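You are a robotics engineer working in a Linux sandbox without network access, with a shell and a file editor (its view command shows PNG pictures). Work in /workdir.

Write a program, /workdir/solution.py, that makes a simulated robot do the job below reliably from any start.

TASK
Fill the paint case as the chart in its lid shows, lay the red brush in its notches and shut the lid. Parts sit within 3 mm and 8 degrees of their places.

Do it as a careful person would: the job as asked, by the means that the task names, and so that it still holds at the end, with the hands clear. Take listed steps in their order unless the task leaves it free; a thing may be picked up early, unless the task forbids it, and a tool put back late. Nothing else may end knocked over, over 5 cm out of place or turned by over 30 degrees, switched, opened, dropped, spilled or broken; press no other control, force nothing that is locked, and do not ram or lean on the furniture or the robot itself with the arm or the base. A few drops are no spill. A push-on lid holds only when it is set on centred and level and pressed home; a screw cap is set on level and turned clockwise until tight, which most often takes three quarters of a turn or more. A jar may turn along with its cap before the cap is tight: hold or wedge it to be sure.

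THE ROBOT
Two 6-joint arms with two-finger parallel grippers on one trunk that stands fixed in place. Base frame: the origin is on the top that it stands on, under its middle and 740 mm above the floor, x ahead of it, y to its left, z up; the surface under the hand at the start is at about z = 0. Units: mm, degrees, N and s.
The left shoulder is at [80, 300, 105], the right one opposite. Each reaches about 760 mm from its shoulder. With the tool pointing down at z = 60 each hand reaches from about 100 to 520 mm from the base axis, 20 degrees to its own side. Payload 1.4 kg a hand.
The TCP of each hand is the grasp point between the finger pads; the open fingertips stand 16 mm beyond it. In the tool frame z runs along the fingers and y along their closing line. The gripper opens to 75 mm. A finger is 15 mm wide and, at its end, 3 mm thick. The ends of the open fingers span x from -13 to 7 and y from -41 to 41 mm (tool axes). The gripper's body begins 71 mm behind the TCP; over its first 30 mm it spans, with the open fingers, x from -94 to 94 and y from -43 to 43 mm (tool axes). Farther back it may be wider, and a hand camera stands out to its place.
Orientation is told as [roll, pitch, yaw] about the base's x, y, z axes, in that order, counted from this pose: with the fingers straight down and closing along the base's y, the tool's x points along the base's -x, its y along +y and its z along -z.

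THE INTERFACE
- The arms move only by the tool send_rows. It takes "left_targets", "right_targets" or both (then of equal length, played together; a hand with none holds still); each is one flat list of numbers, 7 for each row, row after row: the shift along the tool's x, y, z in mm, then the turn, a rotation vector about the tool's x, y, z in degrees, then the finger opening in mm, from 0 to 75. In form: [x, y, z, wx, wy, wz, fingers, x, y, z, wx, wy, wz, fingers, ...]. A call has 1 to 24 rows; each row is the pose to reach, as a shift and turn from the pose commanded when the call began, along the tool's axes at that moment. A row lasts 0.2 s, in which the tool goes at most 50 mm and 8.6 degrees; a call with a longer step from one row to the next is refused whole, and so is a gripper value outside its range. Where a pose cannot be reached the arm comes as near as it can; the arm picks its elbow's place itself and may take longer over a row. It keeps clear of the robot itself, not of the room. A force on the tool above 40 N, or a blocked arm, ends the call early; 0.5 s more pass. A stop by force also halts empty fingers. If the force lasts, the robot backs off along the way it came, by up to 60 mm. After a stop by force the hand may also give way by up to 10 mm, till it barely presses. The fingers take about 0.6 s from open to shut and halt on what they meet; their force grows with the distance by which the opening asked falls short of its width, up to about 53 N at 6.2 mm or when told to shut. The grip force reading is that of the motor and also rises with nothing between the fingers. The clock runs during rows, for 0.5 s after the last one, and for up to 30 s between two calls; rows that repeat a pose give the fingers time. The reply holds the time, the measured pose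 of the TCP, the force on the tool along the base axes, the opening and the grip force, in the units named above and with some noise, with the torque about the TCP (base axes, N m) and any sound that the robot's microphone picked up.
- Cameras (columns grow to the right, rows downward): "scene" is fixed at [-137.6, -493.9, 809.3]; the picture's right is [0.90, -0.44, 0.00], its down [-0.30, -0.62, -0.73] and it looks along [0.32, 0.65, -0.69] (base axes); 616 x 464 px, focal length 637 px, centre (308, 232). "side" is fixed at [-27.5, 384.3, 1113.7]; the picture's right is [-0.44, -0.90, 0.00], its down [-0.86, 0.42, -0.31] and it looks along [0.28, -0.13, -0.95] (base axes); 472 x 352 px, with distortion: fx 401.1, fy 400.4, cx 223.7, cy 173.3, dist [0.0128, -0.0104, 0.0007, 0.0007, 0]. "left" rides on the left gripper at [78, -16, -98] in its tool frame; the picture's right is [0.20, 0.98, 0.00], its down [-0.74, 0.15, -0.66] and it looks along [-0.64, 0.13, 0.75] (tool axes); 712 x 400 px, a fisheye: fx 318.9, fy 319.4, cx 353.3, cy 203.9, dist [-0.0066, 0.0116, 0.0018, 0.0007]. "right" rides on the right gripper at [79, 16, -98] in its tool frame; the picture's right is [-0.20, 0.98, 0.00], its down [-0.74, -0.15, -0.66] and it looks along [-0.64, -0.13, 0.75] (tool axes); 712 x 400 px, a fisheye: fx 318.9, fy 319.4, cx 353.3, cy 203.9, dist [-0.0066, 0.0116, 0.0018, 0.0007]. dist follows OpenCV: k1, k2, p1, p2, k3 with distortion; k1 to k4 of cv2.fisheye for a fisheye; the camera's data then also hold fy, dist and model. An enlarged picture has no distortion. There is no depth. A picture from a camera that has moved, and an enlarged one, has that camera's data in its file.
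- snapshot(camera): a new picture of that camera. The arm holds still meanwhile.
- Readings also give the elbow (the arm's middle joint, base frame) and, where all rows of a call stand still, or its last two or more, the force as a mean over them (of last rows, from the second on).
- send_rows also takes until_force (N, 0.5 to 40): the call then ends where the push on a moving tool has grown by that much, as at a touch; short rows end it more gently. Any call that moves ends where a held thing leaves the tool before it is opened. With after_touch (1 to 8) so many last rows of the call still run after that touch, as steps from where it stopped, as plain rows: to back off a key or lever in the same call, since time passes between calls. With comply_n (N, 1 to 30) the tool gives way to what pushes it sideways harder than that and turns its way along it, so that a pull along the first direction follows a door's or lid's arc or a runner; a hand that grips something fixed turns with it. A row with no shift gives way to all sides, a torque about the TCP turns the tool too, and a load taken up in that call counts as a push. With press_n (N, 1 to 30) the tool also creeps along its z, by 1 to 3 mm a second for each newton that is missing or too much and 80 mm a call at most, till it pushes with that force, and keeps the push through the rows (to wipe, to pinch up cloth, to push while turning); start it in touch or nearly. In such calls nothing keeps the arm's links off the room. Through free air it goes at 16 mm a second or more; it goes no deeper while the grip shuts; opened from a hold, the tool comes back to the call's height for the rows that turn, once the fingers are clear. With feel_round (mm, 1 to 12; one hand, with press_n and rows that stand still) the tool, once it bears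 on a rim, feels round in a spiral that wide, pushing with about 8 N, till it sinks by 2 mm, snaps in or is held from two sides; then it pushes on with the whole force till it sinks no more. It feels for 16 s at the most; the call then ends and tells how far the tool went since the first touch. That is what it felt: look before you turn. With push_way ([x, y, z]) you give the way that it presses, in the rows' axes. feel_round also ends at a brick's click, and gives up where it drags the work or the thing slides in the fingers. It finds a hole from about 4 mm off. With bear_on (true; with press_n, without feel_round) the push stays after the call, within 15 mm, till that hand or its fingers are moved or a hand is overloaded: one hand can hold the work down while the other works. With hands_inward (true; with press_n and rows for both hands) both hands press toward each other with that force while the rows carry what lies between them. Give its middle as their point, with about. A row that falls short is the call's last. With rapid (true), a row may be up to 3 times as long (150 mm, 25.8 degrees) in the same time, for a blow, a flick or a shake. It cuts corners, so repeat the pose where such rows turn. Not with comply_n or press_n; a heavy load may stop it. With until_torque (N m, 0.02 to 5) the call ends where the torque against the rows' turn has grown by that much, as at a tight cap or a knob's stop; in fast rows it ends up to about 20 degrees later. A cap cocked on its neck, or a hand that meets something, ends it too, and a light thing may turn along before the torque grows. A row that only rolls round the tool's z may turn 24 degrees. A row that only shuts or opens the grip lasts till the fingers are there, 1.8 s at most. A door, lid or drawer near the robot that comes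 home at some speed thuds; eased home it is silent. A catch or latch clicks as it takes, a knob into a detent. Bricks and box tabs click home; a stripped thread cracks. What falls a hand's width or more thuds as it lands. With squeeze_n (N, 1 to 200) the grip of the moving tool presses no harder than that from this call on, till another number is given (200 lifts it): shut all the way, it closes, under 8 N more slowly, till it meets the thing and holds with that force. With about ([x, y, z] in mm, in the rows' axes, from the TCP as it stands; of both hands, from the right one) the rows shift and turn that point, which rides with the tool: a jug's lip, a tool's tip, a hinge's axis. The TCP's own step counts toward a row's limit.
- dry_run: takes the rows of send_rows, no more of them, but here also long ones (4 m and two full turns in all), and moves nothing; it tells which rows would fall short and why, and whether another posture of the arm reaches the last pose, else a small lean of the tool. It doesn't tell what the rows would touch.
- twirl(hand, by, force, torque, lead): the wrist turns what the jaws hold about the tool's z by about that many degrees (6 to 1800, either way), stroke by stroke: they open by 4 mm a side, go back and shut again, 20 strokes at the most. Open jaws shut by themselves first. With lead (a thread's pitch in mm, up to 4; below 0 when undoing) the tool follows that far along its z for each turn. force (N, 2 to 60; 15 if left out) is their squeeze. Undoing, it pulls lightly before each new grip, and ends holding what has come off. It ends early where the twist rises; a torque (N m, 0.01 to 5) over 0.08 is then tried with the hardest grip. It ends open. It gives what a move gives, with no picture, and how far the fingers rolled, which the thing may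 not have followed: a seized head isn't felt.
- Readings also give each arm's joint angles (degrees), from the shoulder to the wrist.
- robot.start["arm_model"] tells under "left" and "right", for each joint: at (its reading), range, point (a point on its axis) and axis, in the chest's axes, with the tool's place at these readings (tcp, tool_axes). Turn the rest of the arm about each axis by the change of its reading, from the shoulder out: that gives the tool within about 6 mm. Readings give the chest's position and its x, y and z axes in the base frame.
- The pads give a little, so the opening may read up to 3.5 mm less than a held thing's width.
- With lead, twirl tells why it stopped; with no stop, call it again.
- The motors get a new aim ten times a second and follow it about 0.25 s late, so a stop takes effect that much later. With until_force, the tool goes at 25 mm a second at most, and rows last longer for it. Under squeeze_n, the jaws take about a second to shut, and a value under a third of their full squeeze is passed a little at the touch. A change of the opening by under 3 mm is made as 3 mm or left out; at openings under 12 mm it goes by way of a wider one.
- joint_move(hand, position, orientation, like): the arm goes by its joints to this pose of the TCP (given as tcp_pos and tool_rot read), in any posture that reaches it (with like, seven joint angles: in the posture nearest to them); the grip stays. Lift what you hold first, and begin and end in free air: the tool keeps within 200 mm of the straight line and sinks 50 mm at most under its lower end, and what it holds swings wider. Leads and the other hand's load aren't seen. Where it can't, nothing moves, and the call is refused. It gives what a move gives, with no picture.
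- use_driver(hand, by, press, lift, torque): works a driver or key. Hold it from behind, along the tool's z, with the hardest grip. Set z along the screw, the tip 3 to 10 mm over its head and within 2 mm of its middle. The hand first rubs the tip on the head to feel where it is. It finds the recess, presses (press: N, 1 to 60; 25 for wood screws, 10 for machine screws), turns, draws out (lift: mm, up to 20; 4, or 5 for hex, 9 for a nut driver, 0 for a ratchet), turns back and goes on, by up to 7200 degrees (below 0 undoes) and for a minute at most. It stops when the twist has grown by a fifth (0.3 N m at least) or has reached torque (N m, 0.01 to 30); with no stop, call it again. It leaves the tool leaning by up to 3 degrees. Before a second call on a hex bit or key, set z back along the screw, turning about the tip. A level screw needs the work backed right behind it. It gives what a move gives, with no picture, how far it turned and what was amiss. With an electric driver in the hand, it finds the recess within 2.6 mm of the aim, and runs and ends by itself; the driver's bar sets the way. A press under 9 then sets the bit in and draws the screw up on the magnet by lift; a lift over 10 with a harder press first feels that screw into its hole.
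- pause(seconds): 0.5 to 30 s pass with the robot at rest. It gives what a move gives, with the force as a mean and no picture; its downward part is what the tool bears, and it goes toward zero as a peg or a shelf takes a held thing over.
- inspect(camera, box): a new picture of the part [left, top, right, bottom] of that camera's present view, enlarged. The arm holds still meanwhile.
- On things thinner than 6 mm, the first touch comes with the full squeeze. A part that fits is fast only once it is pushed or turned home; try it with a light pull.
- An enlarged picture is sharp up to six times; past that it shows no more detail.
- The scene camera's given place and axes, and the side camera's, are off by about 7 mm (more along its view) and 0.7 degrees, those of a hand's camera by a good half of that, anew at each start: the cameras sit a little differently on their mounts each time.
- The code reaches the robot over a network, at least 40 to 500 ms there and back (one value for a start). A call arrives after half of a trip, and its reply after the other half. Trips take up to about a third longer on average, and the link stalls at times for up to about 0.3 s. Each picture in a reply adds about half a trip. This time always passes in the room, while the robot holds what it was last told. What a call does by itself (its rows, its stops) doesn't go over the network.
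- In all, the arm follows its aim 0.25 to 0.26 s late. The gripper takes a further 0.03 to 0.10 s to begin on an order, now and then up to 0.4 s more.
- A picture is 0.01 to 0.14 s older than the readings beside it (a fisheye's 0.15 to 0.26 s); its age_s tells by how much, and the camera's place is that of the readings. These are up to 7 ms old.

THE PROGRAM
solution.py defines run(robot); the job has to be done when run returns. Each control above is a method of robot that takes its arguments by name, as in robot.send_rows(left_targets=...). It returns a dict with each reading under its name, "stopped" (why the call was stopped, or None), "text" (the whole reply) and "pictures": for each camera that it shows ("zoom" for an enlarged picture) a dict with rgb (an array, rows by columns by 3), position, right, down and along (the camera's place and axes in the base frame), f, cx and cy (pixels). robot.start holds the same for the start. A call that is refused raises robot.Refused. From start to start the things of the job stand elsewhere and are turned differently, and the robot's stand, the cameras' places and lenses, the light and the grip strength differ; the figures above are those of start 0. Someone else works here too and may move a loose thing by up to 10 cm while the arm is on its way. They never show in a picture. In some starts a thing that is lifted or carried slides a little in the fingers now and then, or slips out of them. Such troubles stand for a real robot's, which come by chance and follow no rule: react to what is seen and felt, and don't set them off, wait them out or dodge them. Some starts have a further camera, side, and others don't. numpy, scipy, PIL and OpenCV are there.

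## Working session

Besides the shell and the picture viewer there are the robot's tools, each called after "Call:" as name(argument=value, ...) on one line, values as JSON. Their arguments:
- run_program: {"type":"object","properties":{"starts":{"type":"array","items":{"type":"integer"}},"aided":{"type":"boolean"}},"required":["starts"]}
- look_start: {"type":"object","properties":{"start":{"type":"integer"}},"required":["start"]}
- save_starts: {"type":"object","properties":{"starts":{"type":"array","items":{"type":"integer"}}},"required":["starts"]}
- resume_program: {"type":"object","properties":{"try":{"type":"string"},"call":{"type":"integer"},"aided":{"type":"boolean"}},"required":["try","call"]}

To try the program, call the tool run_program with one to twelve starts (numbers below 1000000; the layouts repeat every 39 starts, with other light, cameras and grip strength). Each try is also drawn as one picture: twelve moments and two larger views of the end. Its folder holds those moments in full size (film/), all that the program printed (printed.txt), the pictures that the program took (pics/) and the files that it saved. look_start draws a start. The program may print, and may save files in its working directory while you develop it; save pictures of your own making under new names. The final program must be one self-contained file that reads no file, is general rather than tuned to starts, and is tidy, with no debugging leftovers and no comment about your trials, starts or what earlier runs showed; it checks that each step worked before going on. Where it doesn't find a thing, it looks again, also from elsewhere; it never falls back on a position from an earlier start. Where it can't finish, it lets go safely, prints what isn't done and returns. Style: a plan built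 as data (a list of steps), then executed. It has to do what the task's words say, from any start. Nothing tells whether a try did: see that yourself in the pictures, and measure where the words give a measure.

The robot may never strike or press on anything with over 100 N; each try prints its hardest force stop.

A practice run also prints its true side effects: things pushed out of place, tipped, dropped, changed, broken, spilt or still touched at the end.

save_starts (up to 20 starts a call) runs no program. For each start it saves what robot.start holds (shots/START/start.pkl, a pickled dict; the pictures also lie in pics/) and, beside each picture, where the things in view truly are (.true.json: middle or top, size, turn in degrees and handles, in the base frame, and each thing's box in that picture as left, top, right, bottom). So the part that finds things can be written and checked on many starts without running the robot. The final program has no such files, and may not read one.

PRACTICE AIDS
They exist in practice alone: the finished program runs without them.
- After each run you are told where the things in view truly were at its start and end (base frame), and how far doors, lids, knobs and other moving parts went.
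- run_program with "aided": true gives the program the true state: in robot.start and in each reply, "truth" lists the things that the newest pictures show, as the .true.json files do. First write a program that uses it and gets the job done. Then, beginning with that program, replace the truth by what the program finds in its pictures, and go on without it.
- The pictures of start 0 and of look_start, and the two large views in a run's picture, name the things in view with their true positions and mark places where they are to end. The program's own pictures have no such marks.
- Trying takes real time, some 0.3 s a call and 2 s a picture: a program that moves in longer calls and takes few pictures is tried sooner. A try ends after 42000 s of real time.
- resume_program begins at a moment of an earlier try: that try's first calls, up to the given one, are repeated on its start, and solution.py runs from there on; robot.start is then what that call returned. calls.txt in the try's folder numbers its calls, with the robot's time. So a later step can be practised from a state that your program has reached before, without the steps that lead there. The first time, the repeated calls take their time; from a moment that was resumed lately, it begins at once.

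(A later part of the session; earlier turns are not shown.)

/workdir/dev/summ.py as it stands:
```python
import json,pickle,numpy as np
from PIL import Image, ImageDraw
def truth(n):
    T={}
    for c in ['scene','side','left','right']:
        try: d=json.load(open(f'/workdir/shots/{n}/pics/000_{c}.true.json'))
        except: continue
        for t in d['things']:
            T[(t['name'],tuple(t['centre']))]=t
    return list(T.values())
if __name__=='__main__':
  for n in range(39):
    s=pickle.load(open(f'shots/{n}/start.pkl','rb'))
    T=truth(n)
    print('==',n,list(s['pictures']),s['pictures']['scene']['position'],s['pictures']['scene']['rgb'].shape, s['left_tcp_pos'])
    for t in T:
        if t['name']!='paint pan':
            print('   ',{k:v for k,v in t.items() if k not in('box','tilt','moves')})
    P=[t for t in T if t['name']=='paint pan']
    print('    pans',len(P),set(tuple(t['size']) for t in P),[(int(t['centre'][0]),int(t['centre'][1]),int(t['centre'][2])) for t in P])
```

```bash
mkdir -p /workdir/src; cd /workdir; cat > src/10_geometry.py <<'E'
import itertools
from dataclasses import dataclass, field

import cv2
import numpy as np
from scipy import ndimage
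from scipy.optimize import least_squares, linear_sum_assignment
from scipy.spatial.transform import Rotation

# ---------------------------------------------------------------------------
# Frames
# ---------------------------------------------------------------------------

TOOL_DOWN = np.diag([-1.0, 1.0, -1.0])


def rot(axis, degrees):
    """Rotation matrices about a base axis (0, 1, 2); degrees may be an array."""
    a = np.radians(np.asarray(degrees, float))
    i, j = (axis + 1) % 3, (axis + 2) % 3
    m = np.zeros(a.shape + (3, 3))
    m[..., axis, axis] = 1
    m[..., i, i] = m[..., j, j] = np.cos(a)
    m[..., j, i] = np.sin(a)
    m[..., i, j] = -np.sin(a)
    return m


def frame(r=np.eye(3), p=(0, 0, 0)):
    r, p = np.asarray(r, float), np.asarray(p, float)
    t = np.zeros(np.broadcast_shapes(r.shape[:-2], p.shape[:-1]) + (4, 4))
    t[..., :3, :3], t[..., :3, 3], t[..., 3, 3] = r, p, 1
    return t


def shift(x=0.0, y=0.0, z=0.0):
    return frame(p=(x, y, z))


def flat(x, y, yaw, z=0.0):
    return frame(rot(2, yaw), (x, y, z))


def inv(t):
    r = np.swapaxes(t[..., :3, :3], -1, -2)
    return frame(r, -(r @ t[..., :3, 3:])[..., 0])


def apply(t, points):
    return np.asarray(points, float) @ np.swapaxes(t[..., :3, :3], -1, -2) + (
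        t[:3, 3] if t.ndim == 2 else t[..., None, :3, 3])


def to_vector(t):
    """Shift (mm) and rotation vector (degrees) of a frame."""
    return np.concatenate([t[..., :3, 3], Rotation.from_matrix(t[..., :3, :3]).as_rotvec(degrees=True)], -1)


def from_vector(v):
    v = np.asarray(v, float)
    return frame(Rotation.from_rotvec(v[..., 3:], degrees=True).as_matrix(), v[..., :3])


def between(a, b, fractions):
    return a @ from_vector(np.outer(fractions, to_vector(inv(a) @ b)))


def yaw_of(t):
    return np.degrees(np.arctan2(t[..., 1, 0], t[..., 0, 0]))


def tilt_of(t):
    return np.degrees(np.arccos(np.clip(t[..., 2, 2], -1, 1)))


def level(t, z=0.0):
    return flat(t[0, 3], t[1, 3], yaw_of(t), z)


def wrap(degrees, period=360.0):
    return (degrees + period / 2) % period - period / 2


def norm(v):
    return np.linalg.norm(v, axis=-1)


def unit(v):
    return v / np.maximum(norm(v), 1e-9)[..., None]


def line(a, b, step):
    a, b = np.asarray(a, float), np.asarray(b, float)
    return np.linspace(a, b, max(2, int(np.ceil(norm(b - a) / step)) + 1))


def grid(*axes):
    return np.stack(np.meshgrid(*axes, indexing="ij"), -1).reshape(-1, len(axes)).astype(float)


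# ---------------------------------------------------------------------------
# The things of the job (mm). The case's x runs along its hinge, its y toward it.
# ---------------------------------------------------------------------------

PAN = np.array([24.0, 36.0, 15.0])
CASE_HALF = (122.0, 80.0)
RIM_Z, TRAY_Z, FLOOR_Z = 12.0, 10.0, 4.0
WELL_HALF = (12.5, 18.5)
WELLS = [(35.0 * (column - 2.5), y) for y in (43.0, -13.0) for column in range(6)]
NOTCH_X, NOTCH_Y, NOTCH_TOP = 40.0, -56.0, 18.0
HINGE = (0.0, 82.0, 12.0)
LID_LENGTH, LID_THICK, LID_OPEN = 162.0, 24.0, 112.0
LEAFLET_HALF, LEAFLET_SLANT, LEAFLET_LEAN, LEAFLET_DEPTH = 210.0, 297.0, 27.0, 193.0


def lid_frame(case, angle):
    """Origin on the hinge; shut, the lid lies along -y and above z = 0."""
    return case @ frame(rot(0, -angle), HINGE)


# ---------------------------------------------------------------------------
# The arms
# ---------------------------------------------------------------------------

SIDE = {"left": 1.0, "right": -1.0}
UPPER_ARM, FOREARM, WRIST_LINK = 264.0, (245.0, 60.0), 74.0
WRIST_IN_TOOL = np.array([-44.0, 0.0, -166.3])
FLANGE = np.array([[0.0, 0.0, 1.0], [0.0, 1.0, 0.0], [-1.0, 0.0, 0.0]])
JOINT_LOW = np.array([-140.0, -80.0, 14.0, -88.0, -88.0, -118.0])
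JOINT_HIGH = np.array([140.0, 118.0, 175.0, 88.0, 88.0, 118.0])
TIP_Z, TIP_FRONT, TIP_BACK = 16.0, 6.5, -4.5


def arm_base(side):
    return np.array([60.0, 300.0 * SIDE[side], 105.0])


def joints_of(side, tool):
    """Joint angles (swing, shoulder, elbow, wrist pitch, wrist yaw, roll) for tool frames."""
    r = tool[..., :3, :3]
    w = tool[..., :3, 3] + r @ WRIST_IN_TOOL - arm_base(side)
    swing = np.degrees(np.arctan2(w[..., 1], w[..., 0]))
    m = rot(2, -swing) @ r @ FLANGE.T
    yaw = np.degrees(np.arcsin(np.clip(m[..., 1, 0], -1, 1)))
    pitch = np.degrees(np.arctan2(-m[..., 2, 0], m[..., 0, 0]))
    m = rot(2, -yaw) @ rot(1, -pitch) @ m
    roll = np.degrees(np.arctan2(m[..., 2, 1], m[..., 1, 1]))
    out = np.hypot(w[..., 0], w[..., 1]) - 20 - WRIST_LINK * np.cos(np.radians(pitch))
    up = w[..., 2] + WRIST_LINK * np.sin(np.radians(pitch))
    span = np.hypot(out, up)
    cosine = (UPPER_ARM ** 2 + span ** 2 - np.hypot(*FOREARM) ** 2) / (2 * UPPER_ARM * span)
    shoulder = np.arctan2(out, up) - np.arccos(np.clip(cosine, -1, 1))
    fore = np.degrees(np.arctan2(UPPER_ARM * np.cos(shoulder) - up, out - UPPER_ARM * np.sin(shoulder))
                      + np.arctan2(FOREARM[1], FOREARM[0]))
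    shoulder = np.degrees(shoulder)
    elbow = fore - shoulder + 90 - 300 * np.maximum(cosine - 1, 0)
    return np.stack([swing, shoulder, elbow, pitch - fore, yaw, roll], -1)


def links_of(side, q):
    """Frames of the upper arm, the forearm, the wrist and the tool."""
    upper = frame(rot(2, q[..., 0]), arm_base(side)) @ frame(rot(1, q[..., 1]), (20, 0, 0))
    fore = upper @ frame(rot(1, q[..., 2] - 90), (0, 0, UPPER_ARM))
    wrist = fore @ frame(rot(1, q[..., 3]), (FOREARM[0], 0, FOREARM[1]))
    tool = wrist @ frame(rot(2, q[..., 4]) @ rot(0, q[..., 5]) @ FLANGE, (WRIST_LINK, 0, 0))
    return upper, fore, wrist, tool @ shift(*-WRIST_IN_TOOL)


def joint_room(q):
    return np.minimum(q - JOINT_LOW, JOINT_HIGH - q).min(-1)


def balls(points, radius):
    points = np.asarray(points, float).reshape(-1, 3)
    return np.column_stack([points, np.full(len(points), float(radius))])


LINK_BALLS = (
    balls(line((0, 0, 90), (0, 0, UPPER_ARM), 45), 44),
    np.vstack([balls((0, 0, 40), 50), balls(line((50, 0, 60), (200, 0, 60), 40), 38),
               balls((FOREARM[0], 0, FOREARM[1]), 50)]),
    np.vstack([balls([(45, 0, 0), (74, 0, 0)], 40), balls([(72, 0, 50), (72, 0, 78)], 43)]),
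)
# A finger's sections: z, its front and back x, and its thickness there.
FINGER = np.array([(16, 6.5, -4.5, 3), (6, 7, -13, 4), (-4, 8, -22, 5), (-15, 10, -33, 7), (-27, 11, -50, 11),
                   (-37, 13, -72, 15), (-45, 14, -96, 20), (-58, 15, -96, 26), (-70, 15, -96, 26)], float)
FINGER_POINTS = np.vstack([line((front, y, z), (back, y, z), 6 if z > 0 else 22)
                           for z, front, back, thick in FINGER for y in ((0, thick) if z > -20 else (thick,))])


def hand_balls(side, opening):
    fingers = [(FINGER_POINTS + (0, opening / 2, 0)) * (1, s, 1) for s in (1, -1)]
    camera = np.array([86.0, -17.0 * SIDE[side], -106.0])
    return np.vstack([
        balls(fingers, 0),
        balls(grid((-82, -44, -6), (-32, 0, 32), (-68,)), 15),
        balls((-84, 0, -88), 20),
        balls(line((-44, 0, -85), (-44, 0, -160), 25), 32),
        balls(line((0, camera[1] / 3, -108), camera, 18), 9),
        balls(camera, 21),
    ])


def arm_balls(side, q, opening, load=None):
    """Centres and radii of balls that enclose the arm; load is more balls in the tool frame."""
    hand = hand_balls(side, opening)
    parts = LINK_BALLS + (hand if load is None else np.vstack([hand, load]),)
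    centres = [apply(t, part[:, :3]) for t, part in zip(links_of(side, q), parts)]
    return np.concatenate(centres, -2), np.concatenate([part[:, 3] for part in parts])


# ---------------------------------------------------------------------------
# Obstacles
# ---------------------------------------------------------------------------

@dataclass
class Box:
    pose: np.ndarray
    half: np.ndarray
    pad: float = 0.0

    def distance(self, points):
        d = np.abs(apply(inv(self.pose), points)) - self.half
        return norm(np.maximum(d, 0)) + np.minimum(d.max(-1), 0) - self.pad


@dataclass
class Rod:
    a: np.ndarray
    b: np.ndarray
    radius: float

    def distance(self, points):
        axis = np.subtract(self.b, self.a)
        along = np.clip((points - self.a) @ axis / (axis @ axis), 0, 1)
        return norm(points - self.a - along[..., None] * axis) - self.radius


def block(pose, low, high, pad=0.0):
    low, high = np.array(low, float), np.array(high, float)
    return Box(pose @ shift(*(low + high) / 2), (high - low) / 2, pad)


def pan_block(pose, pad=0.0):
    return block(pose, PAN * (-0.5, -0.5, 0), PAN * (0.5, 0.5, 1), pad)


def case_blocks(case):
    x, y = CASE_HALF
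    return [block(case, (-x, -39, 0), (x, y, TRAY_Z)), block(case, (-x, -y, 0), (x, -39, FLOOR_Z)),
            block(case, (-x, -y, 0), (x, 7 - y, RIM_Z)), block(case, (-x, y - 7, 0), (x, y, RIM_Z)),
            block(case, (-x, -y, 0), (7 - x, y, RIM_Z)), block(case, (x - 7, -y, 0), (x, y, RIM_Z))]


def notch_blocks(case):
    return [block(case, (x - 4, -73, 0), (x + 4, -39, NOTCH_TOP)) for x in (-NOTCH_X, NOTCH_X)]


def lid_blocks(case, angle):
    lid = lid_frame(case, angle)
    return [block(lid, (-CASE_HALF[0], -LID_LENGTH, 0), (CASE_HALF[0], 0, LID_THICK)),
            block(lid, (-20, -LID_LENGTH - 10, 2), (20, -LID_LENGTH, 20))]


def leaflet_blocks(foot, pad):
    """foot lies in the middle of the sheet's lower edge, with y pointing to its back."""
    sheet = foot @ frame(rot(0, -LEAFLET_LEAN))
    return [block(sheet, (-LEAFLET_HALF, 0, 0), (LEAFLET_HALF, 40, LEAFLET_SLANT), pad),
            block(foot, (-LEAFLET_HALF, 90, 0), (LEAFLET_HALF, LEAFLET_DEPTH, 170), pad),
            block(foot, (-LEAFLET_HALF, 10, 0), (LEAFLET_HALF, LEAFLET_DEPTH, 12), pad)]


TRUNK = [Rod((0, 0, -20), (0, 0, 8), 52), Rod((0, 0, 30), (0, 0, 70), 38), Rod((0, 0, 90), (-190, 0, 635), 20)] + [
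    Rod((60, y, 0), (70, y, 105), 46) for y in (-300, 300)] + [
    block(flat(60, y, 0), (-40, -102, 0), (40, 102, 6)) for y in (-300, 300)]
E
cat > dev/feas.py <<'E'
import sys; sys.path.insert(0,'/workdir/dev')
exec(open('/workdir/src/10_geometry.py').read())
from summ import truth
import time
NL=sum(len(b) for b in LINK_BALLS)
def clearance(side,T,opening,obs,load=None):
    q=joints_of(side,T);ok=joint_room(q)>1.5;out=np.full(len(T),-99.)
    if not ok.any(): return out
    c,r=arm_balls(side,q[ok],opening,load)
    tip=apply(T[ok],[(0,0,16)]);r=r+0.05*np.maximum(norm(c-tip)-15,0)
    d=c[...,2].copy()
    for o in obs: d=np.minimum(d,o.distance(c))
    for o in TRUNK: d[:,NL-4:]=np.minimum(d[:,NL-4:],o.distance(c[:,NL-4:]))
    out[ok]=(d-r).min(-1);return out
def grasp(k,pitch,extra=0,lean=0):
    R=rot(2,90*k+extra)@rot(1,pitch)@rot(0,lean)@TOOL_DOWN
    tips=np.array([(TIP_FRONT,0,16),(TIP_BACK,0,16),(-13,0,6)])@R.T
    mid=np.array([-1,0,12.])@R.T
    return frame(R,(-mid[0],-mid[1],7.5-tips[:,2].min()))
PITCH=np.arange(-45,46,5)
G=np.array([grasp(k,p) for k in range(4) for p in PITCH]).reshape(4,-1,4,4)
def world(n):
    T=truth(n);c=[t for t in T if t['name']=='paint case'][0]
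    case=flat(*c['centre'][:2],c['yaw'])@shift(0,2)
    pans=[flat(*t['centre'][:2],t['yaw']) for t in T if t['name']=='paint pan']
    lf=[flat(*t['centre'][:2],t['yaw'])@shift(0,-96.5) for t in T if t['name']=='leaflet']
    b=[t for t in T if t['name']=='watercolour brush'][0]
    return case,pans,lf[0] if lf else None,flat(*b['centre'][:2],b['yaw'])
if __name__=='__main__':
  for n in range(39):
    case,pans,lf,brush=world(n)
    base=case_blocks(case)+notch_blocks(case)+(leaflet_blocks(lf,0) if lf is not None else [])+[block(brush,(-78,-5,10),(78,5,23)),block(brush,(-45,-20,0),(45,20,20))]
    lid=lid_blocks(case,112)
    def opts(side,P,obs,extra):
        return np.array([clearance(side,P@G[k],(36 if k%2==0 else 24)+extra,obs) for k in range(4)])>0.5
    s=''
    for w in WELLS:
        others=[pan_block(case@shift(*v,4)) for v in WELLS if v!=w]
        o={h:opts(h,case@shift(*w,4),base+lid+others,4) for h in SIDE}
        def d(h):
            a=o[h].any(0)
            return '--' if not a.any() else '%2d'%abs(PITCH[a]).min()
        s+=d('left')+'/'+d('right')+' '
    bad=[]
    for i,P in enumerate(pans):
        others=[pan_block(p) for j,p in enumerate(pans) if j!=i]
        m=[min([abs(PITCH[a]).min() for a in [opts(h,P,base+l+others,12).any(0) for h in SIDE] if a.any()],default=None) for l in (lid,[])]
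        if m[0] is None or m[0]>30: bad.append((np.round(apply(inv(case),P[:3,3])[:2]).astype(int).tolist(),m[0] and int(m[0]),m[1] and int(m[1])))
    print('%2d'%n,s,bad)
E
time python3 dev/feas.py
```

```text
 0  0/40  0/30  0/25  0/15  0/10  0/ 0  0/--  0/--  0/40  0/15  0/10  0/ 5  [([117, 139], None, np.int64(0))]
 1 35/ 5 25/ 0 20/ 0 10/ 0  5/ 0 10/ 0 20/ 0 15/ 0  5/ 0  0/ 0  0/ 0  0/ 0  [([112, 144], None, np.int64(0)), ([-101, 167], None, np.int64(0))]
 2  5/15 20/10 20/ 0 20/ 0 10/ 0  0/ 0  0/20  0/ 0  0/ 0  0/ 0  0/ 0  0/ 0  [([-108, 163], None, np.int64(0))]
 3 10/25 15/20  5/15  5/ 5  0/ 0  0/ 0  0/ 5  0/ 5  0/ 0  0/ 0  0/ 0  0/ 0  [([16, 179], None, 10), ([133, 157], None, 10)]
 4 10/10  5/ 0  5/ 0 10/ 5 20/ 5 25/10  0/ 0  0/ 0  0/ 0  0/ 0  5/ 0 15/ 0  [([128, 136], None, np.int64(0)), ([3, 185], None, 20), ([93, 261], 35, 30)]
 5  0/15  0/20  0/25  0/35  0/40  0/--  0/ 0  0/ 5  0/15  0/20  0/30  0/35  []
 6 10/15  5/ 5  5/ 0  0/ 0  0/ 0 10/ 0  0/ 5  0/ 0  0/ 0  0/ 0  0/ 0  0/ 0  []
 7 35/ 0 25/ 0 20/ 0 10/ 0  5/ 0  0/ 0 30/10 25/ 0 15/ 0  0/ 0  0/ 0  0/ 0  [([-39, 216], 40, np.int64(0))]
 8  5/ 0 10/ 0 15/ 0 20/ 5 30/10 35/10  0/ 0  0/ 0  5/ 0 10/ 0 20/ 0 25/ 0  []
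 9  0/ 0 10/ 0 15/ 5 25/10 30/20 40/15  0/ 0  0/ 0  5/ 0 15/ 0 15/ 0 25/ 0  [([14, 153], None, 5)]
10 10/40 20/30 20/15  5/15  0/10  0/ 0  0/30  0/25  0/ 5  0/ 0  0/ 0  0/ 0  [([-113, 141], None, np.int64(0))]
11 10/15 10/15  5/ 5  0/ 0  0/ 0  0/ 0  0/ 0  0/ 0  0/ 0  0/ 0  0/ 0  0/ 0  [([41, 125], None, np.int64(0))]
12 10/-- 20/40 20/25 10/25  5/15  0/10  0/40  0/30  0/15  0/ 5  0/ 5  0/ 0  [([78, 185], None, np.int64(0))]
13  0/--  0/--  0/--  0/--  0/30  0/--  0/--  0/--  0/--  0/--  0/--  0/--  [([-13, 193], None, np.int64(0))]
14  5/ 0 10/ 0 15/10 20/20 35/20 40/10  0/ 0  0/ 0  0/ 0 15/ 0 30/ 0 35/ 0  []
15  0/ 0  0/ 0  0/ 5  0/ 5  0/15  5/15  0/ 0  0/ 0  0/ 0  0/ 0  0/ 0  0/ 0  []
16 10/40 20/35 20/20 10/15  5/10  0/ 5  0/35  0/25  0/10  0/ 0  0/ 0  0/ 0  []
17 --/30 --/20 --/15 40/ 5 35/ 0 25/ 0 --/35 --/25 35/10 30/ 0 20/ 0 15/ 0  [([40, 217], 40, np.int64(0))]
18 10/30 10/25  5/15  0/10  0/ 0  0/ 0  0/10  0/15  0/ 5  0/ 0  0/ 0  0/ 0  [([155, 287], None, 40)]
19 15/35 15/30 10/20  0/15  0/ 5  0/ 0 15/-- 10/40  0/30  0/25  0/15  0/10  []
20  0/ 0  0/ 0  5/ 5 10/ 5 20/15 20/15  0/ 0  0/ 0  0/ 0  0/ 0  0/ 0 10/ 0  [([97, 142], None, np.int64(0))]
21  0/ 0  0/ 0  5/ 0 10/10 20/15 25/15  0/ 0 10/ 0 15/ 0 25/ 0 30/ 0 35/10  [([-133, 149], None, np.int64(0))]
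22 --/25 40/15 35/10 20/ 0 15/ 0 10/ 0 40/35 35/25 25/20 10/10  0/ 5  0/ 0  []
23 10/ 0  5/ 0  5/ 0 10/ 0 15/ 0 15/ 0  0/ 5  0/ 0  0/ 0  0/ 0  0/ 0  0/ 0  [([-278, 73], None, 15), ([-20, 172], None, np.int64(0)), ([-269, 12], 35, 10)]
24  0/15  0/10  0/ 5  0/ 0  0/ 0  0/ 0  0/--  0/--  0/--  0/--  0/--  0/--  []
25  5/35  0/25  0/20  0/15  0/ 5  0/ 0  0/--  0/--  0/40  0/15  0/ 5  0/ 0  [([27, 163], None, np.int64(0))]
26  0/ 0 10/ 0 15/ 5 25/10 30/20 40/15  0/ 0  0/ 0  5/ 0 10/ 0 10/ 0 30/ 0  []
27  5/ 0 10/ 0 20/10 25/20 25/20 40/15  0/ 0  0/ 0 10/ 0  5/ 0 15/ 0 30/ 0  []
28 25/ 0 15/ 0 10/ 0  0/ 0  0/ 0  0/ 0  0/ 0  5/ 0  0/ 0  0/ 0  0/ 0  0/ 0  []
29  5/ 0 10/ 5 20/10 20/20 35/20 40/15  0/ 0  0/ 0  0/ 0  5/ 0 25/ 0 35/ 0  [([124, 153], None, np.int64(0))]
30 10/-- 20/-- 20/40 15/30  5/25  0/20  0/--  0/40  0/30  0/15  0/10  0/ 5  []
31  5/ 0 15/ 0 20/ 5 30/15 35/20 40/15  0/ 0  0/ 0 10/ 0 15/ 0 15/ 0 35/ 0  [([38, 124], None, np.int64(0))]
32  0/40  0/35  0/15  0/ 5  0/ 0  0/ 0  0/--  0/--  0/--  0/30  0/25  0/20  [([-252, 146], None, 30)]
33  0/35  0/30  5/25 20/15 20/ 5 10/ 0  0/--  0/35  0/30  0/10  0/ 5  0/ 5  []
34  5/ 5  0/ 0  0/ 0  0/ 0  5/ 0 15/ 5  0/ 0  0/ 0  0/ 0  0/ 0  0/ 0  0/ 0  [([89, 261], 35, 20)]
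35  5/15 20/10 20/ 0 20/ 0 15/ 0  0/ 0  0/20  0/ 0  0/ 0  0/ 0  0/ 0  0/ 0  [([64, 169], None, np.int64(0)), ([-84, 187], None, 10)]
36  0/10  0/10  5/ 5 10/15 20/20 25/25  0/ 0  0/ 0  0/ 0  0/ 0 25/10 30/15  [([-89, 153], None, np.int64(0))]
37 20/45 20/35 25/30 30/25 35/20 45/20  0/35  0/25 10/20 20/15 25/ 0 30/ 0  []
38 10/15  5/15  0/ 5  0/ 0  0/ 0  0/ 0  0/ 0  0/ 0  0/ 0  0/ 0  0/ 0  0/ 0  [([-57, 133], None, np.int64(0))]
real	1m5.211s
user	1m2.341s
sys	0m0.345s
```

```bash
cd /workdir
cat > dev/exp_common.py <<'E'

import pickle, time
class X:
    def __init__(s,robot):
        s.robot=robot;s.r=robot.start;s.log=[];s.cmd={h:s.pose(h) for h in SIDE};s.w={h:s.r[h+'_width'] for h in SIDE}
    def pose(s,h):
        a=s.r[h+'_tool_rot'];return frame(rot(2,a[2])@rot(1,a[1])@rot(0,a[0])@TOOL_DOWN,s.r[h+'_tcp_pos'])
    def go(s,h,Ts,w=None,hold=0,mm=30,deg=6,**kw):
        if w is not None:s.w[h]=min(75,w)
        Ts=[Ts] if np.ndim(Ts)==2 else Ts
        path=[];a=s.cmd[h]
        for T in Ts:
            v=to_vector(inv(a)@T);n=max(1,int(np.ceil(max(norm(v[:3])/mm,norm(v[3:])/deg))))
            path+=list(between(a,T,np.arange(1,n+1)/n));a=T
        path+=[a]*hold
        for i in range(0,len(path),24):
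            v=to_vector(inv(s.cmd[h])@np.array(path[i:i+24]))
            s.r=s.robot.send_rows(**{h+'_targets':np.column_stack([v,np.full(len(v),min(75,s.w[h]))]).ravel().tolist()},**kw)
            s.cmd[h]=path[i:i+24][-1]
            if s.r['stopped']:
                print('STOP',s.r['stopped']);s.cmd[h]=s.pose(h);break
        return s.r
    def pic(s,cam,box,tag=''):
        p=s.robot.inspect(camera=cam,box=box)['pictures']['zoom']
        s.log.append(dict(tag=tag,cam=cam,pic=p,r={k:v for k,v in s.r.items() if k not in('pictures','text','arm_model')},cmd=dict(s.cmd)));return p
    def save(s): pickle.dump(s.log,open('log.pkl','wb'))
def tool(p,yaw=0,pitch=0,lean=0): return frame(rot(2,yaw)@rot(1,pitch)@rot(0,lean)@TOOL_DOWN,p)
def at_tip(p,yaw=0,pitch=0,lean=0): return tool(p,yaw,pitch,lean)@shift(-1,0,-16)
def thing(r,name): return [t for t in r['truth'] if t['name']==name]
np.set_printoptions(precision=2,suppress=True,linewidth=160)
E
cat > dev/exp_lid.py <<'E'
def run(robot):
    x=X(robot);h='right'
    case=flat(294,-176,-90)@shift(0,2)
    x.go(h,[tool([400,-298,240],0,-25),at_tip([490,-200,200],0,-25),at_tip([490,-200,135],0,-20)],w=0)
    def rep(tag):
        r=robot.snapshot(camera='side')
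        print(tag,[t['now'] for t in thing(r,'paint case lid')],[t['centre'] for t in thing(r,'paint case')],x.r[h+'_tcp_pos'],x.r[h+'_ft_force'],[l for l in x.r['text'].split('\n') if 'sound' in l or 'hear' in l])
    def P(a,gap=6,rad=145): return apply(lid_frame(case,a),(24,-rad,LID_THICK+gap))
    a0=112
    for a in (100,85,70,55,35):
        x.go(h,[at_tip(P(b),0,-20) for b in np.linspace(a0,a,5)],hold=1);rep('push %d'%a)
        x.go(h,at_tip(P(a,26),0,-20),hold=3);rep('back')
        a0=a
    x.go(h,[at_tip(P(b),0,-10) for b in np.linspace(a0,3,10)],hold=1);rep('push 3')
    x.pic('side',[180,100,320,210])
    for g in (0,-3,-6,-9,-12):
        x.go(h,at_tip(P(0,g),0,-10),hold=2);rep('press %d'%g)
    x.go(h,at_tip(P(0,80),0,-10),hold=2);rep('off')
    x.pic('scene',[330,200,510,360]);print(x.r['text'])
E
cat > dev/build.sh <<'E'
#!/bin/bash
cd /workdir
if [ -n "$1" ]; then cat ${SRC:-src/*.py} dev/exp_common.py "$@" > solution.py; else cat src/*.py > solution.py; fi
E
chmod +x dev/build.sh; dev/build.sh dev/exp_lid.py
```

```text
(no output)
```

Call:
run_program(starts=[14], aided=true)

```text
start 14: the program ran to its end; ended at 43 s after 37 calls; force stops 0; side effects: none; picture: runs/008_start14/film.png
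truly, at the start (base frame, mm): paint case middle [294.0, -176.0, 9.0], turned -90.0 degrees; paint pan middle [314.0, -479.0, 8.0], turned -28.0 degrees; paint pan middle [202.0, 53.0, 8.0], turned -112.0 degrees; paint pan middle [229.0, -536.0, 8.0], turned -82.0 degrees; paint pan middle [315.0, 36.0, 8.0], turned -111.0 degrees; paint pan middle [162.0, -82.0, 8.0], turned -146.0 degrees; paint pan middle [378.0, 41.0, 8.0], turned -44.0 degrees; paint pan middle [143.0, -361.0, 8.0], turned -108.0 degrees; paint pan middle [100.0, -164.0, 8.0], turned -56.0 degrees; paint pan middle [323.0, -326.0, 8.0], turned -90.0 degrees; paint pan middle [115.0, 99.0, 8.0], turned -139.0 degrees; paint pan middle [253.0, 163.0, 8.0], turned -71.0 degrees; watercolour brush middle [385.0, -415.0, 18.0], turned -90.0 degrees; paint case lid middle [417.0, -177.0, 84.0], turned to 112.0 degrees (shut 0.0, open 112.0); brush rest middle [385.0, -415.0, 10.0], turned -90.0 degrees; leaflet middle [558.0, 131.0, 133.0], turned -91.0 degrees
truly, at the end (base frame, mm): paint case middle [294.0, -176.0, 9.0], turned -90.0 degrees; paint pan middle [314.0, -479.0, 8.0], turned -28.0 degrees; paint pan middle [421.0, -234.0, 8.0], turned -11.0 degrees; paint pan middle [202.0, 53.0, 8.0], turned -112.0 degrees; paint pan middle [229.0, -536.0, 8.0], turned -82.0 degrees; paint pan middle [315.0, 36.0, 8.0], turned -111.0 degrees; paint pan middle [162.0, -82.0, 8.0], turned -146.0 degrees; paint pan middle [378.0, 41.0, 8.0], turned -44.0 degrees; paint pan middle [143.0, -361.0, 8.0], turned -108.0 degrees; paint pan middle [100.0, -164.0, 8.0], turned -56.0 degrees; paint pan middle [323.0, -326.0, 8.0], turned -90.0 degrees; paint pan middle [115.0, 99.0, 8.0], turned -139.0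 degrees; paint pan middle [253.0, 163.0, 8.0], turned -71.0 degrees; watercolour brush middle [385.0, -415.0, 18.0], turned -90.0 degrees; paint case lid middle [292.0, -176.0, 25.0], turned to -0.0 degrees (shut 0.0, open 112.0); leaflet middle [558.0, 131.0, 133.0], turned -91.0 degrees
truly, parts that move: paint case lid turns from 0 (shut) to 112 (open) degrees: 112 at the start, -0 to 112 on the way, -0 at the end
push 100 [99.5] [[294.0, -176.0, 9.0]] [431.3, -199.4, 165.8] [6.1, 1.5, 3.1] []
back [105.7] [[294.0, -176.0, 9.0]] [449.0, -199.4, 162.5] [-4.7, -0.7, -2.7] []
push 85 [87.1] [[294.0, -176.0, 9.0]] [392.9, -199.8, 173.5] [4.6, 0.6, 3.3] []
back [93.6] [[294.0, -176.0, 9.0]] [411.2, -199.8, 177.0] [-1.8, -0.3, -1.1] []
push 70 [-0.0] [[294.0, -176.0, 9.0]] [352.0, -200.2, 173.7] [3.9, 0.5, 3.1] []
back [-0.0] [[294.0, -176.0, 9.0]] [371.5, -199.6, 181.0] [-3.9, -0.8, -3.8] []
push 55 [-0.0] [[294.0, -176.0, 9.0]] [315.6, -199.0, 163.7] [4.0, 0.2, 2.8] []
back [-0.0] [[294.0, -176.0, 9.0]] [332.4, -198.6, 174.9] [-2.9, -0.5, -3.1] []
push 35 [-0.0] [[294.0, -176.0, 9.0]] [271.1, -199.8, 136.1] [2.2, -0.3, 2.3] []
back [-0.0] [[294.0, -176.0, 9.0]] [283.4, -200.2, 151.3] [-3.0, -0.7, -3.3] []
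push 3 [-0.0] [[294.0, -176.0, 9.0]] [232.1, -199.1, 66.5] [2.0, 0.1, 1.6] []
press 0 [-0.0] [[294.0, -176.0, 9.0]] [230.6, -199.0, 53.2] [0.4, -1.3, 1.4] []
press -3 [-0.0] [[294.0, -176.0, 9.0]] [229.9, -200.3, 49.4] [0.2, 1.2, 2.1] []
press -6 [-0.0] [[294.0, -176.0, 9.0]] [230.2, -199.9, 47.1] [0.3, -1.1, 1.9] []
press -9 [-0.0] [[294.0, -176.0, 9.0]] [230.1, -199.9, 45.7] [-2.1, -0.8, 11.6] []
press -12 [-0.0] [[294.0, -176.0, 9.0]] [229.8, -200.0, 45.0] [0.6, 0.0, 20.3] []
off [-0.0] [[294.0, -176.0, 9.0]] [230.4, -199.5, 130.5] [0.3, -0.7, -3.0] []
clock: 41.6
left_tcp_pos: [398.2, 297.1, 137.4]
left_tool_rot: [-0.3, 0.0, 0.2]
left_ft_force: [0.2, 0.5, 0.1]
left_mean force: [-0.36, 0.12, 0.14]
left_wrist_torque: [-0.03, 0.02, -0.02]
left_width: 75.0
left_grip_force: 0.0
left_joint angles: [0.3, 25.1, 0.0, 71.0, 83.9, 89.7, 0.5]
left_elbow: [191.9, 299.1, 344.1]
right_tcp_pos: [230.4, -199.5, 130.5]
right_tool_rot: [0.4, -10.0, 0.2]
right_ft_force: [0.3, -0.7, -3.0]
right_mean force: [-0.36, -0.98, -2.29]
right_wrist_torque: [0.05, -0.02, 0.07]
right_width: 0.0
right_grip_force: 32.7
right_joint angles: [28.2, -16.2, 0.0, 116.2, 70.9, 94.3, 27.7]
right_elbow: [12.9, -324.9, 359.0]
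right joints allow a turn about the tool's z of: [90.0, -160.0]
chest position: [-0.1, 0.1, 105.0]
chest axes: [[1.0, 0.0, 0.0], [0.0, 1.0, 0.0], [0.0, 0.0, 1.0]]
```

```bash
cd /workdir; d=$(ls -d runs/* | tail -1); head -22 $d/printed.txt | cut -c1-200
```

```text
push 100 [99.5] [[294.0, -176.0, 9.0]] [431.3, -199.4, 165.8] [6.1, 1.5, 3.1] []
back [105.7] [[294.0, -176.0, 9.0]] [449.0, -199.4, 162.5] [-4.7, -0.7, -2.7] []
push 85 [87.1] [[294.0, -176.0, 9.0]] [392.9, -199.8, 173.5] [4.6, 0.6, 3.3] []
back [93.6] [[294.0, -176.0, 9.0]] [411.2, -199.8, 177.0] [-1.8, -0.3, -1.1] []
push 70 [-0.0] [[294.0, -176.0, 9.0]] [352.0, -200.2, 173.7] [3.9, 0.5, 3.1] []
back [-0.0] [[294.0, -176.0, 9.0]] [371.5, -199.6, 181.0] [-3.9, -0.8, -3.8] []
push 55 [-0.0] [[294.0, -176.0, 9.0]] [315.6, -199.0, 163.7] [4.0, 0.2, 2.8] []
back [-0.0] [[294.0, -176.0, 9.0]] [332.4, -198.6, 174.9] [-2.9, -0.5, -3.1] []
push 35 [-0.0] [[294.0, -176.0, 9.0]] [271.1, -199.8, 136.1] [2.2, -0.3, 2.3] []
back [-0.0] [[294.0, -176.0, 9.0]] [283.4, -200.2, 151.3] [-3.0, -0.7, -3.3] []
push 3 [-0.0] [[294.0, -176.0, 9.0]] [232.1, -199.1, 66.5] [2.0, 0.1, 1.6] []
press 0 [-0.0] [[294.0, -176.0, 9.0]] [230.6, -199.0, 53.2] [0.4, -1.3, 1.4] []
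press -3 [-0.0] [[294.0, -176.0, 9.0]] [229.9, -200.3, 49.4] [0.2, 1.2, 2.1] []
press -6 [-0.0] [[294.0, -176.0, 9.0]] [230.2, -199.9, 47.1] [0.3, -1.1, 1.9] []
press -9 [-0.0] [[294.0, -176.0, 9.0]] [230.1, -199.9, 45.7] [-2.1, -0.8, 11.6] []
press -12 [-0.0] [[294.0, -176.0, 9.0]] [229.8, -200.0, 45.0] [0.6, 0.0, 20.3] []
off [-0.0] [[294.0, -176.0, 9.0]] [230.4, -199.5, 130.5] [0.3, -0.7, -3.0] []
clock: 41.6
left_tcp_pos: [398.2, 297.1, 137.4]
left_tool_rot: [-0.3, 0.0, 0.2]
left_ft_force: [0.2, 0.5, 0.1]
left_mean force: [-0.36, 0.12, 0.14]
```

```bash
cd /workdir
cat > src/20_space.py <<'E'


class Space:
    """The room that one arm has among a set of obstacles, and ways through it."""

    LOW = 45.0
    TRAVEL_GAP = 12.0
    WEIGHTS = np.array([6.0, 1.0, 1.0, 2.0, 3.0, 3.0])

    def __init__(self, side, obstacles, opening, load=None, other=None):
        self.side, self.opening, self.load, self.other = side, opening, load, other
        self.low = [o for o in obstacles if self._top(o) < self.LOW]
        self.tall = [o for o in obstacles if self._top(o) >= self.LOW]

    @staticmethod
    def _top(o):
        if isinstance(o, Box):
            return o.pose[2, 3] + np.abs(o.pose[2, :3]) @ o.half + o.pad
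        return max(o.a[2], o.b[2]) + o.radius

    def gaps(self, tools):
        """Clearance (mm, 30 at most) for each tool frame; -99 where the joints don't reach."""
        tools = np.asarray(tools).reshape(-1, 4, 4)
        q = joints_of(self.side, tools)
        reached = joint_room(q) > 1.5
        result = np.full(len(tools), -99.0)
        if not reached.any():
            return result
        centres, radii = arm_balls(self.side, q[reached], self.opening, self.load)
        lever = norm(centres - apply(tools[reached], [(0, 0, TIP_Z)]))
        radii = radii + 0.045 * np.clip(lever - 20, 0, 300)
        gap = np.minimum(centres[..., 2] - radii, 30.0)
        low = centres[..., 2] - radii < self.LOW + 30
        gap[low] = np.minimum(gap[low], self._distance(self.low, centres[low]) - radii[low])
        gap = np.minimum(gap, self._distance(self.tall, centres) - radii)
        outer = len(LINK_BALLS[0]) + len(LINK_BALLS[1]) - 1
        gap[:, outer:] = np.minimum(gap[:, outer:], self._distance(TRUNK, centres[:, outer:]) - radii[:, outer:])
        own = Rod(arm_base(self.side), arm_base(self.side) + (0, 0, 60), 50)
        gap[:, outer:] = np.minimum(gap[:, outer:], own.distance(centres[:, outer:]) - radii[:, outer:])
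        if self.other is not None:
            near = self.other[0][norm(self.other[0][:, :2] - arm_base(self.side)[:2]) < 900]
            sizes = self.other[1][norm(self.other[0][:, :2] - arm_base(self.side)[:2]) < 900]
            squared = (centres ** 2).sum(-1)[..., None] + (near ** 2).sum(-1) - 2 * centres @ near.T
            gap = np.minimum(gap, (np.sqrt(np.maximum(squared, 0)) - sizes).min(-1) - radii)
        result[reached] = gap.min(-1)
        return result

    @staticmethod
    def _distance(obstacles, points):
        d = np.full(points.shape[:-1], 999.0)
        for o in obstacles:
            d = np.minimum(d, o.distance(points))
        return d

    def coordinates(self, tool):
        """Bearing, radius and height about the arm's base; heading off the bearing, pitch and lean."""
        x, y = tool[:2, 3] - arm_base(self.side)[:2]
        bearing = np.degrees(np.arctan2(y, x))
        lean, pitch, yaw = Rotation.from_matrix(tool[:3, :3] @ TOOL_DOWN).as_euler("xyz", degrees=True)
        return np.array([bearing, np.hypot(x, y), tool[2, 3], wrap(yaw - bearing), pitch, lean])

    def tools(self, c):
        c = np.asarray(c, float)
        bearing = np.radians(c[..., 0])
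        x, y = arm_base(self.side)[:2]
        place = np.stack([x + c[..., 1] * np.cos(bearing), y + c[..., 1] * np.sin(bearing), c[..., 2]], -1)
        return frame(rot(2, c[..., 0] + c[..., 3]) @ rot(1, c[..., 4]) @ rot(0, c[..., 5]) @ TOOL_DOWN, place)

    def length(self, a, b):
        return norm((b - a) * self.WEIGHTS)

    def steps(self, a, b, step=10.0):
        return np.linspace(a, b, int(self.length(a, b) / step) + 2)

    def way(self, start, goal, rng):
        """Tool frames of a clear way from start to goal, or None. A loaded hand keeps its tilt and stays low."""
        ends = np.array([self.coordinates(start), self.coordinates(goal)])
        end_gaps = np.minimum(self.gaps(np.array([start, goal])), self.TRAVEL_GAP) - 1.0
        if end_gaps[1] < -8:
            return None

        def free(c):
            need = np.minimum(self.TRAVEL_GAP, (end_gaps + 0.06 * self.length(c[:, None], ends)).min(-1))
            if end_gaps[0] < -50:
                need = np.where(self.length(c, ends[0]) < 30, -100, np.maximum(need, 0))
            return self.gaps(self.tools(c)) >= need

        def clear(a, b):
            return free(self.steps(a, b)).all()

        corners = [ends[0], ends[1]] if clear(*ends) else self._search(ends, free, rng)
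        if corners is None:
            return None
        for _ in range(30 if len(corners) > 2 else 0):
            dense = np.vstack([self.steps(a, b, 30)[:-1] for a, b in zip(corners, corners[1:])] + [corners[-1]])
            owner = np.concatenate([[k] * (len(self.steps(a, b, 30)) - 1)
                                    for k, (a, b) in enumerate(zip(corners, corners[1:]))] + [[len(corners) - 1]])
            i, j = sorted(rng.integers(len(dense), size=2))
            if owner[j] > owner[i] and clear(dense[i], dense[j]):
                corners = corners[:owner[i] + 1] + [dense[i], dense[j]] + corners[owner[j] + 1:]
        return self.tools(np.vstack([self.steps(a, b, 15)[1:] for a, b in zip(corners, corners[1:])]))

    def _search(self, ends, free, rng):
        """Grow a tree from either end until the two meet."""
        trees = [[(ends[0], None)], [(ends[1], None)]]

        def grow(tree, target):
            k = int(np.argmin(self.length(np.array([c for c, _ in tree]), target)))
            steps = self.steps(tree[k][0], target)
            ok = free(steps)
            n = len(ok) if ok.all() else int(np.argmin(ok))
            for c in [*steps[6:n - 1:8], *(steps[n - 1:n] if n > 1 else [])]:
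                tree.append((c, k))
                k = len(tree) - 1
            return k, ok.all()

        def branch(tree, k):
            return [] if k is None else branch(tree, tree[k][1]) + [tree[k][0]]

        low, high = ends.min(0), ends.max(0)
        for attempt in range(400):
            width = min(1.0, 0.25 + attempt / 80)
            loose = width if self.load is None else max(0.0, width - 0.6)
            below = np.array([25, 60 + 200 * width, 0, 60 * width, 45 * loose, 30 * loose])
            above = np.array([25, 120 * width, 30 + 200 * (width if self.load is None else width ** 2),
                              60 * width, 15 * loose, 30 * loose])
            targets = rng.uniform(np.maximum(low - below, (-150, 110, 0, -125, -70, -70)), high + above, (12, 6))
            targets = targets[free(targets)]
            if len(targets):
                first = attempt % 2
                i, _ = grow(trees[first], targets[0])
                j, met = grow(trees[1 - first], trees[first][i][0])
                if met:
                    corners = branch(trees[first], i) + branch(trees[1 - first], j)[::-1]
                    return corners[::-1] if first else corners
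        return None
E
cat > dev/exp_data.py <<'E'
def tworld(r):
    c=thing(r,'paint case')[0];case=flat(*c['centre'][:2],c['yaw'])@shift(0,2)
    obs=case_blocks(case)+notch_blocks(case)+lid_blocks(case,112)+[pan_block(flat(*t['centre'][:2],t['yaw'])) for t in thing(r,'paint pan')]
    for t in thing(r,'leaflet'): lf=flat(*t['centre'][:2],t['yaw'])@shift(0,-96.5);obs+=leaflet_blocks(lf,5)
    b=thing(r,'watercolour brush')[0];brush=flat(*b['centre'][:2],b['yaw']);obs+=[block(brush,(-78,-20,0),(78,20,23))]
    return case,obs,lf,brush
def run(robot):
    x=X(robot);rng=np.random.default_rng(0)
    case,obs,lf,brush=tworld(robot.start)
    def space(h):
        o='left' if h=='right' else 'right'
        return Space(h,obs,x.w[h],other=arm_balls(o,joints_of(o,x.pose(o)),x.w[o]))
    def travel(h,T):
        p=space(h).way(x.cmd[h],T,rng)
        if p is None: print('no way');return False
        x.go(h,p[::-1][::2][::-1],hold=1,mm=40,deg=7);return True
    for h in ('right','left'):
        sp=space(h);n=0
        while n<14:
            T=tool(apply(case,(rng.uniform(-90,90),rng.uniform(-90,40),rng.uniform(45,140))),yaw_of(case)+90+rng.uniform(-110,110),rng.uniform(-25,15),rng.uniform(-10,10))
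            if sp.gaps(T)[0]<14: continue
            cam=apply(T,(78,0,-98));d=T[:3,:3]@(-.64,0,.75);hit=apply(inv(case),cam-d*cam[2]/d[2])
            if abs(hit[0])>110 or abs(hit[1])>100: continue
            if travel(h,T): x.pic(h,[176,20,536,380],'view');n+=1
        T=tool(apply(case,(0,-10,45)),yaw_of(case)+90,-10)
        travel(h,T)
        for ax in range(3):
            for d in (0.5,0.5,0.5,0.5,1,1,-.5,-.5,-.5,-.5,-1,-1):
                T=shift(*np.eye(3)[ax]*d)@T;x.go(h,T,hold=0)
                if h=='right' and ax<2: x.pic(h,[230,100,480,300],'step')
                print(h,ax,d,T[:3,3],x.r[h+'_tcp_pos'],x.r[h+'_joint angles'])
        if h=='right':
            for p,yaw,pitch in [((0,45,55),-30,0),((0,30,60),30,0),((-40,-30,50),90,0)]:
                T=tool(apply(brush,p),yaw_of(brush)+90+yaw,pitch)
                if space(h).gaps(T)[0]>10 and travel(h,T): x.pic(h,[176,20,536,380],'brush')
            travel(h,tool([330,-330,150],0,-10))
    T=tool(apply(lf,(-10,-25,190)),yaw_of(lf)+90,-25)
    print(space('left').gaps(T))
    if travel('left',T):
        x.pic('left',[176,20,536,380],'leaf')
        for b in ([320,150,400,230],[320,190,400,270]): x.pic('left',b,'leaf')
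    x.save()
E
dev/build.sh dev/exp_data.py; python3 - <<'E'
import sys; sys.path.insert(0,'/workdir/dev')
exec(open('/workdir/solution.py').read())
from summ import truth
s=pickle.load(open('shots/6/start.pkl','rb'));s['truth']=truth(6)
case,obs,lf,brush=tworld(s);rng=np.random.default_rng(0)
sp=Space('left',obs,75,other=arm_balls('right',joints_of('right',tool([400,-300,130])),75))
for T in (tool(apply(case,(0,-10,45)),0,-10),tool(apply(lf,(-10,-25,190)),yaw_of(lf)+90,-25)):
    t=time.time();p=sp.way(tool([400,297,114]),T,rng);print(time.time()-t,sp.gaps(T),None if p is None else (len(p),sp.gaps(p).min()))
E
```

```text
0.8765513896942139 [17.17] (27, np.float64(14.025534173002686))
0.01627492904663086 [30.] (10, np.float64(30.0))
```

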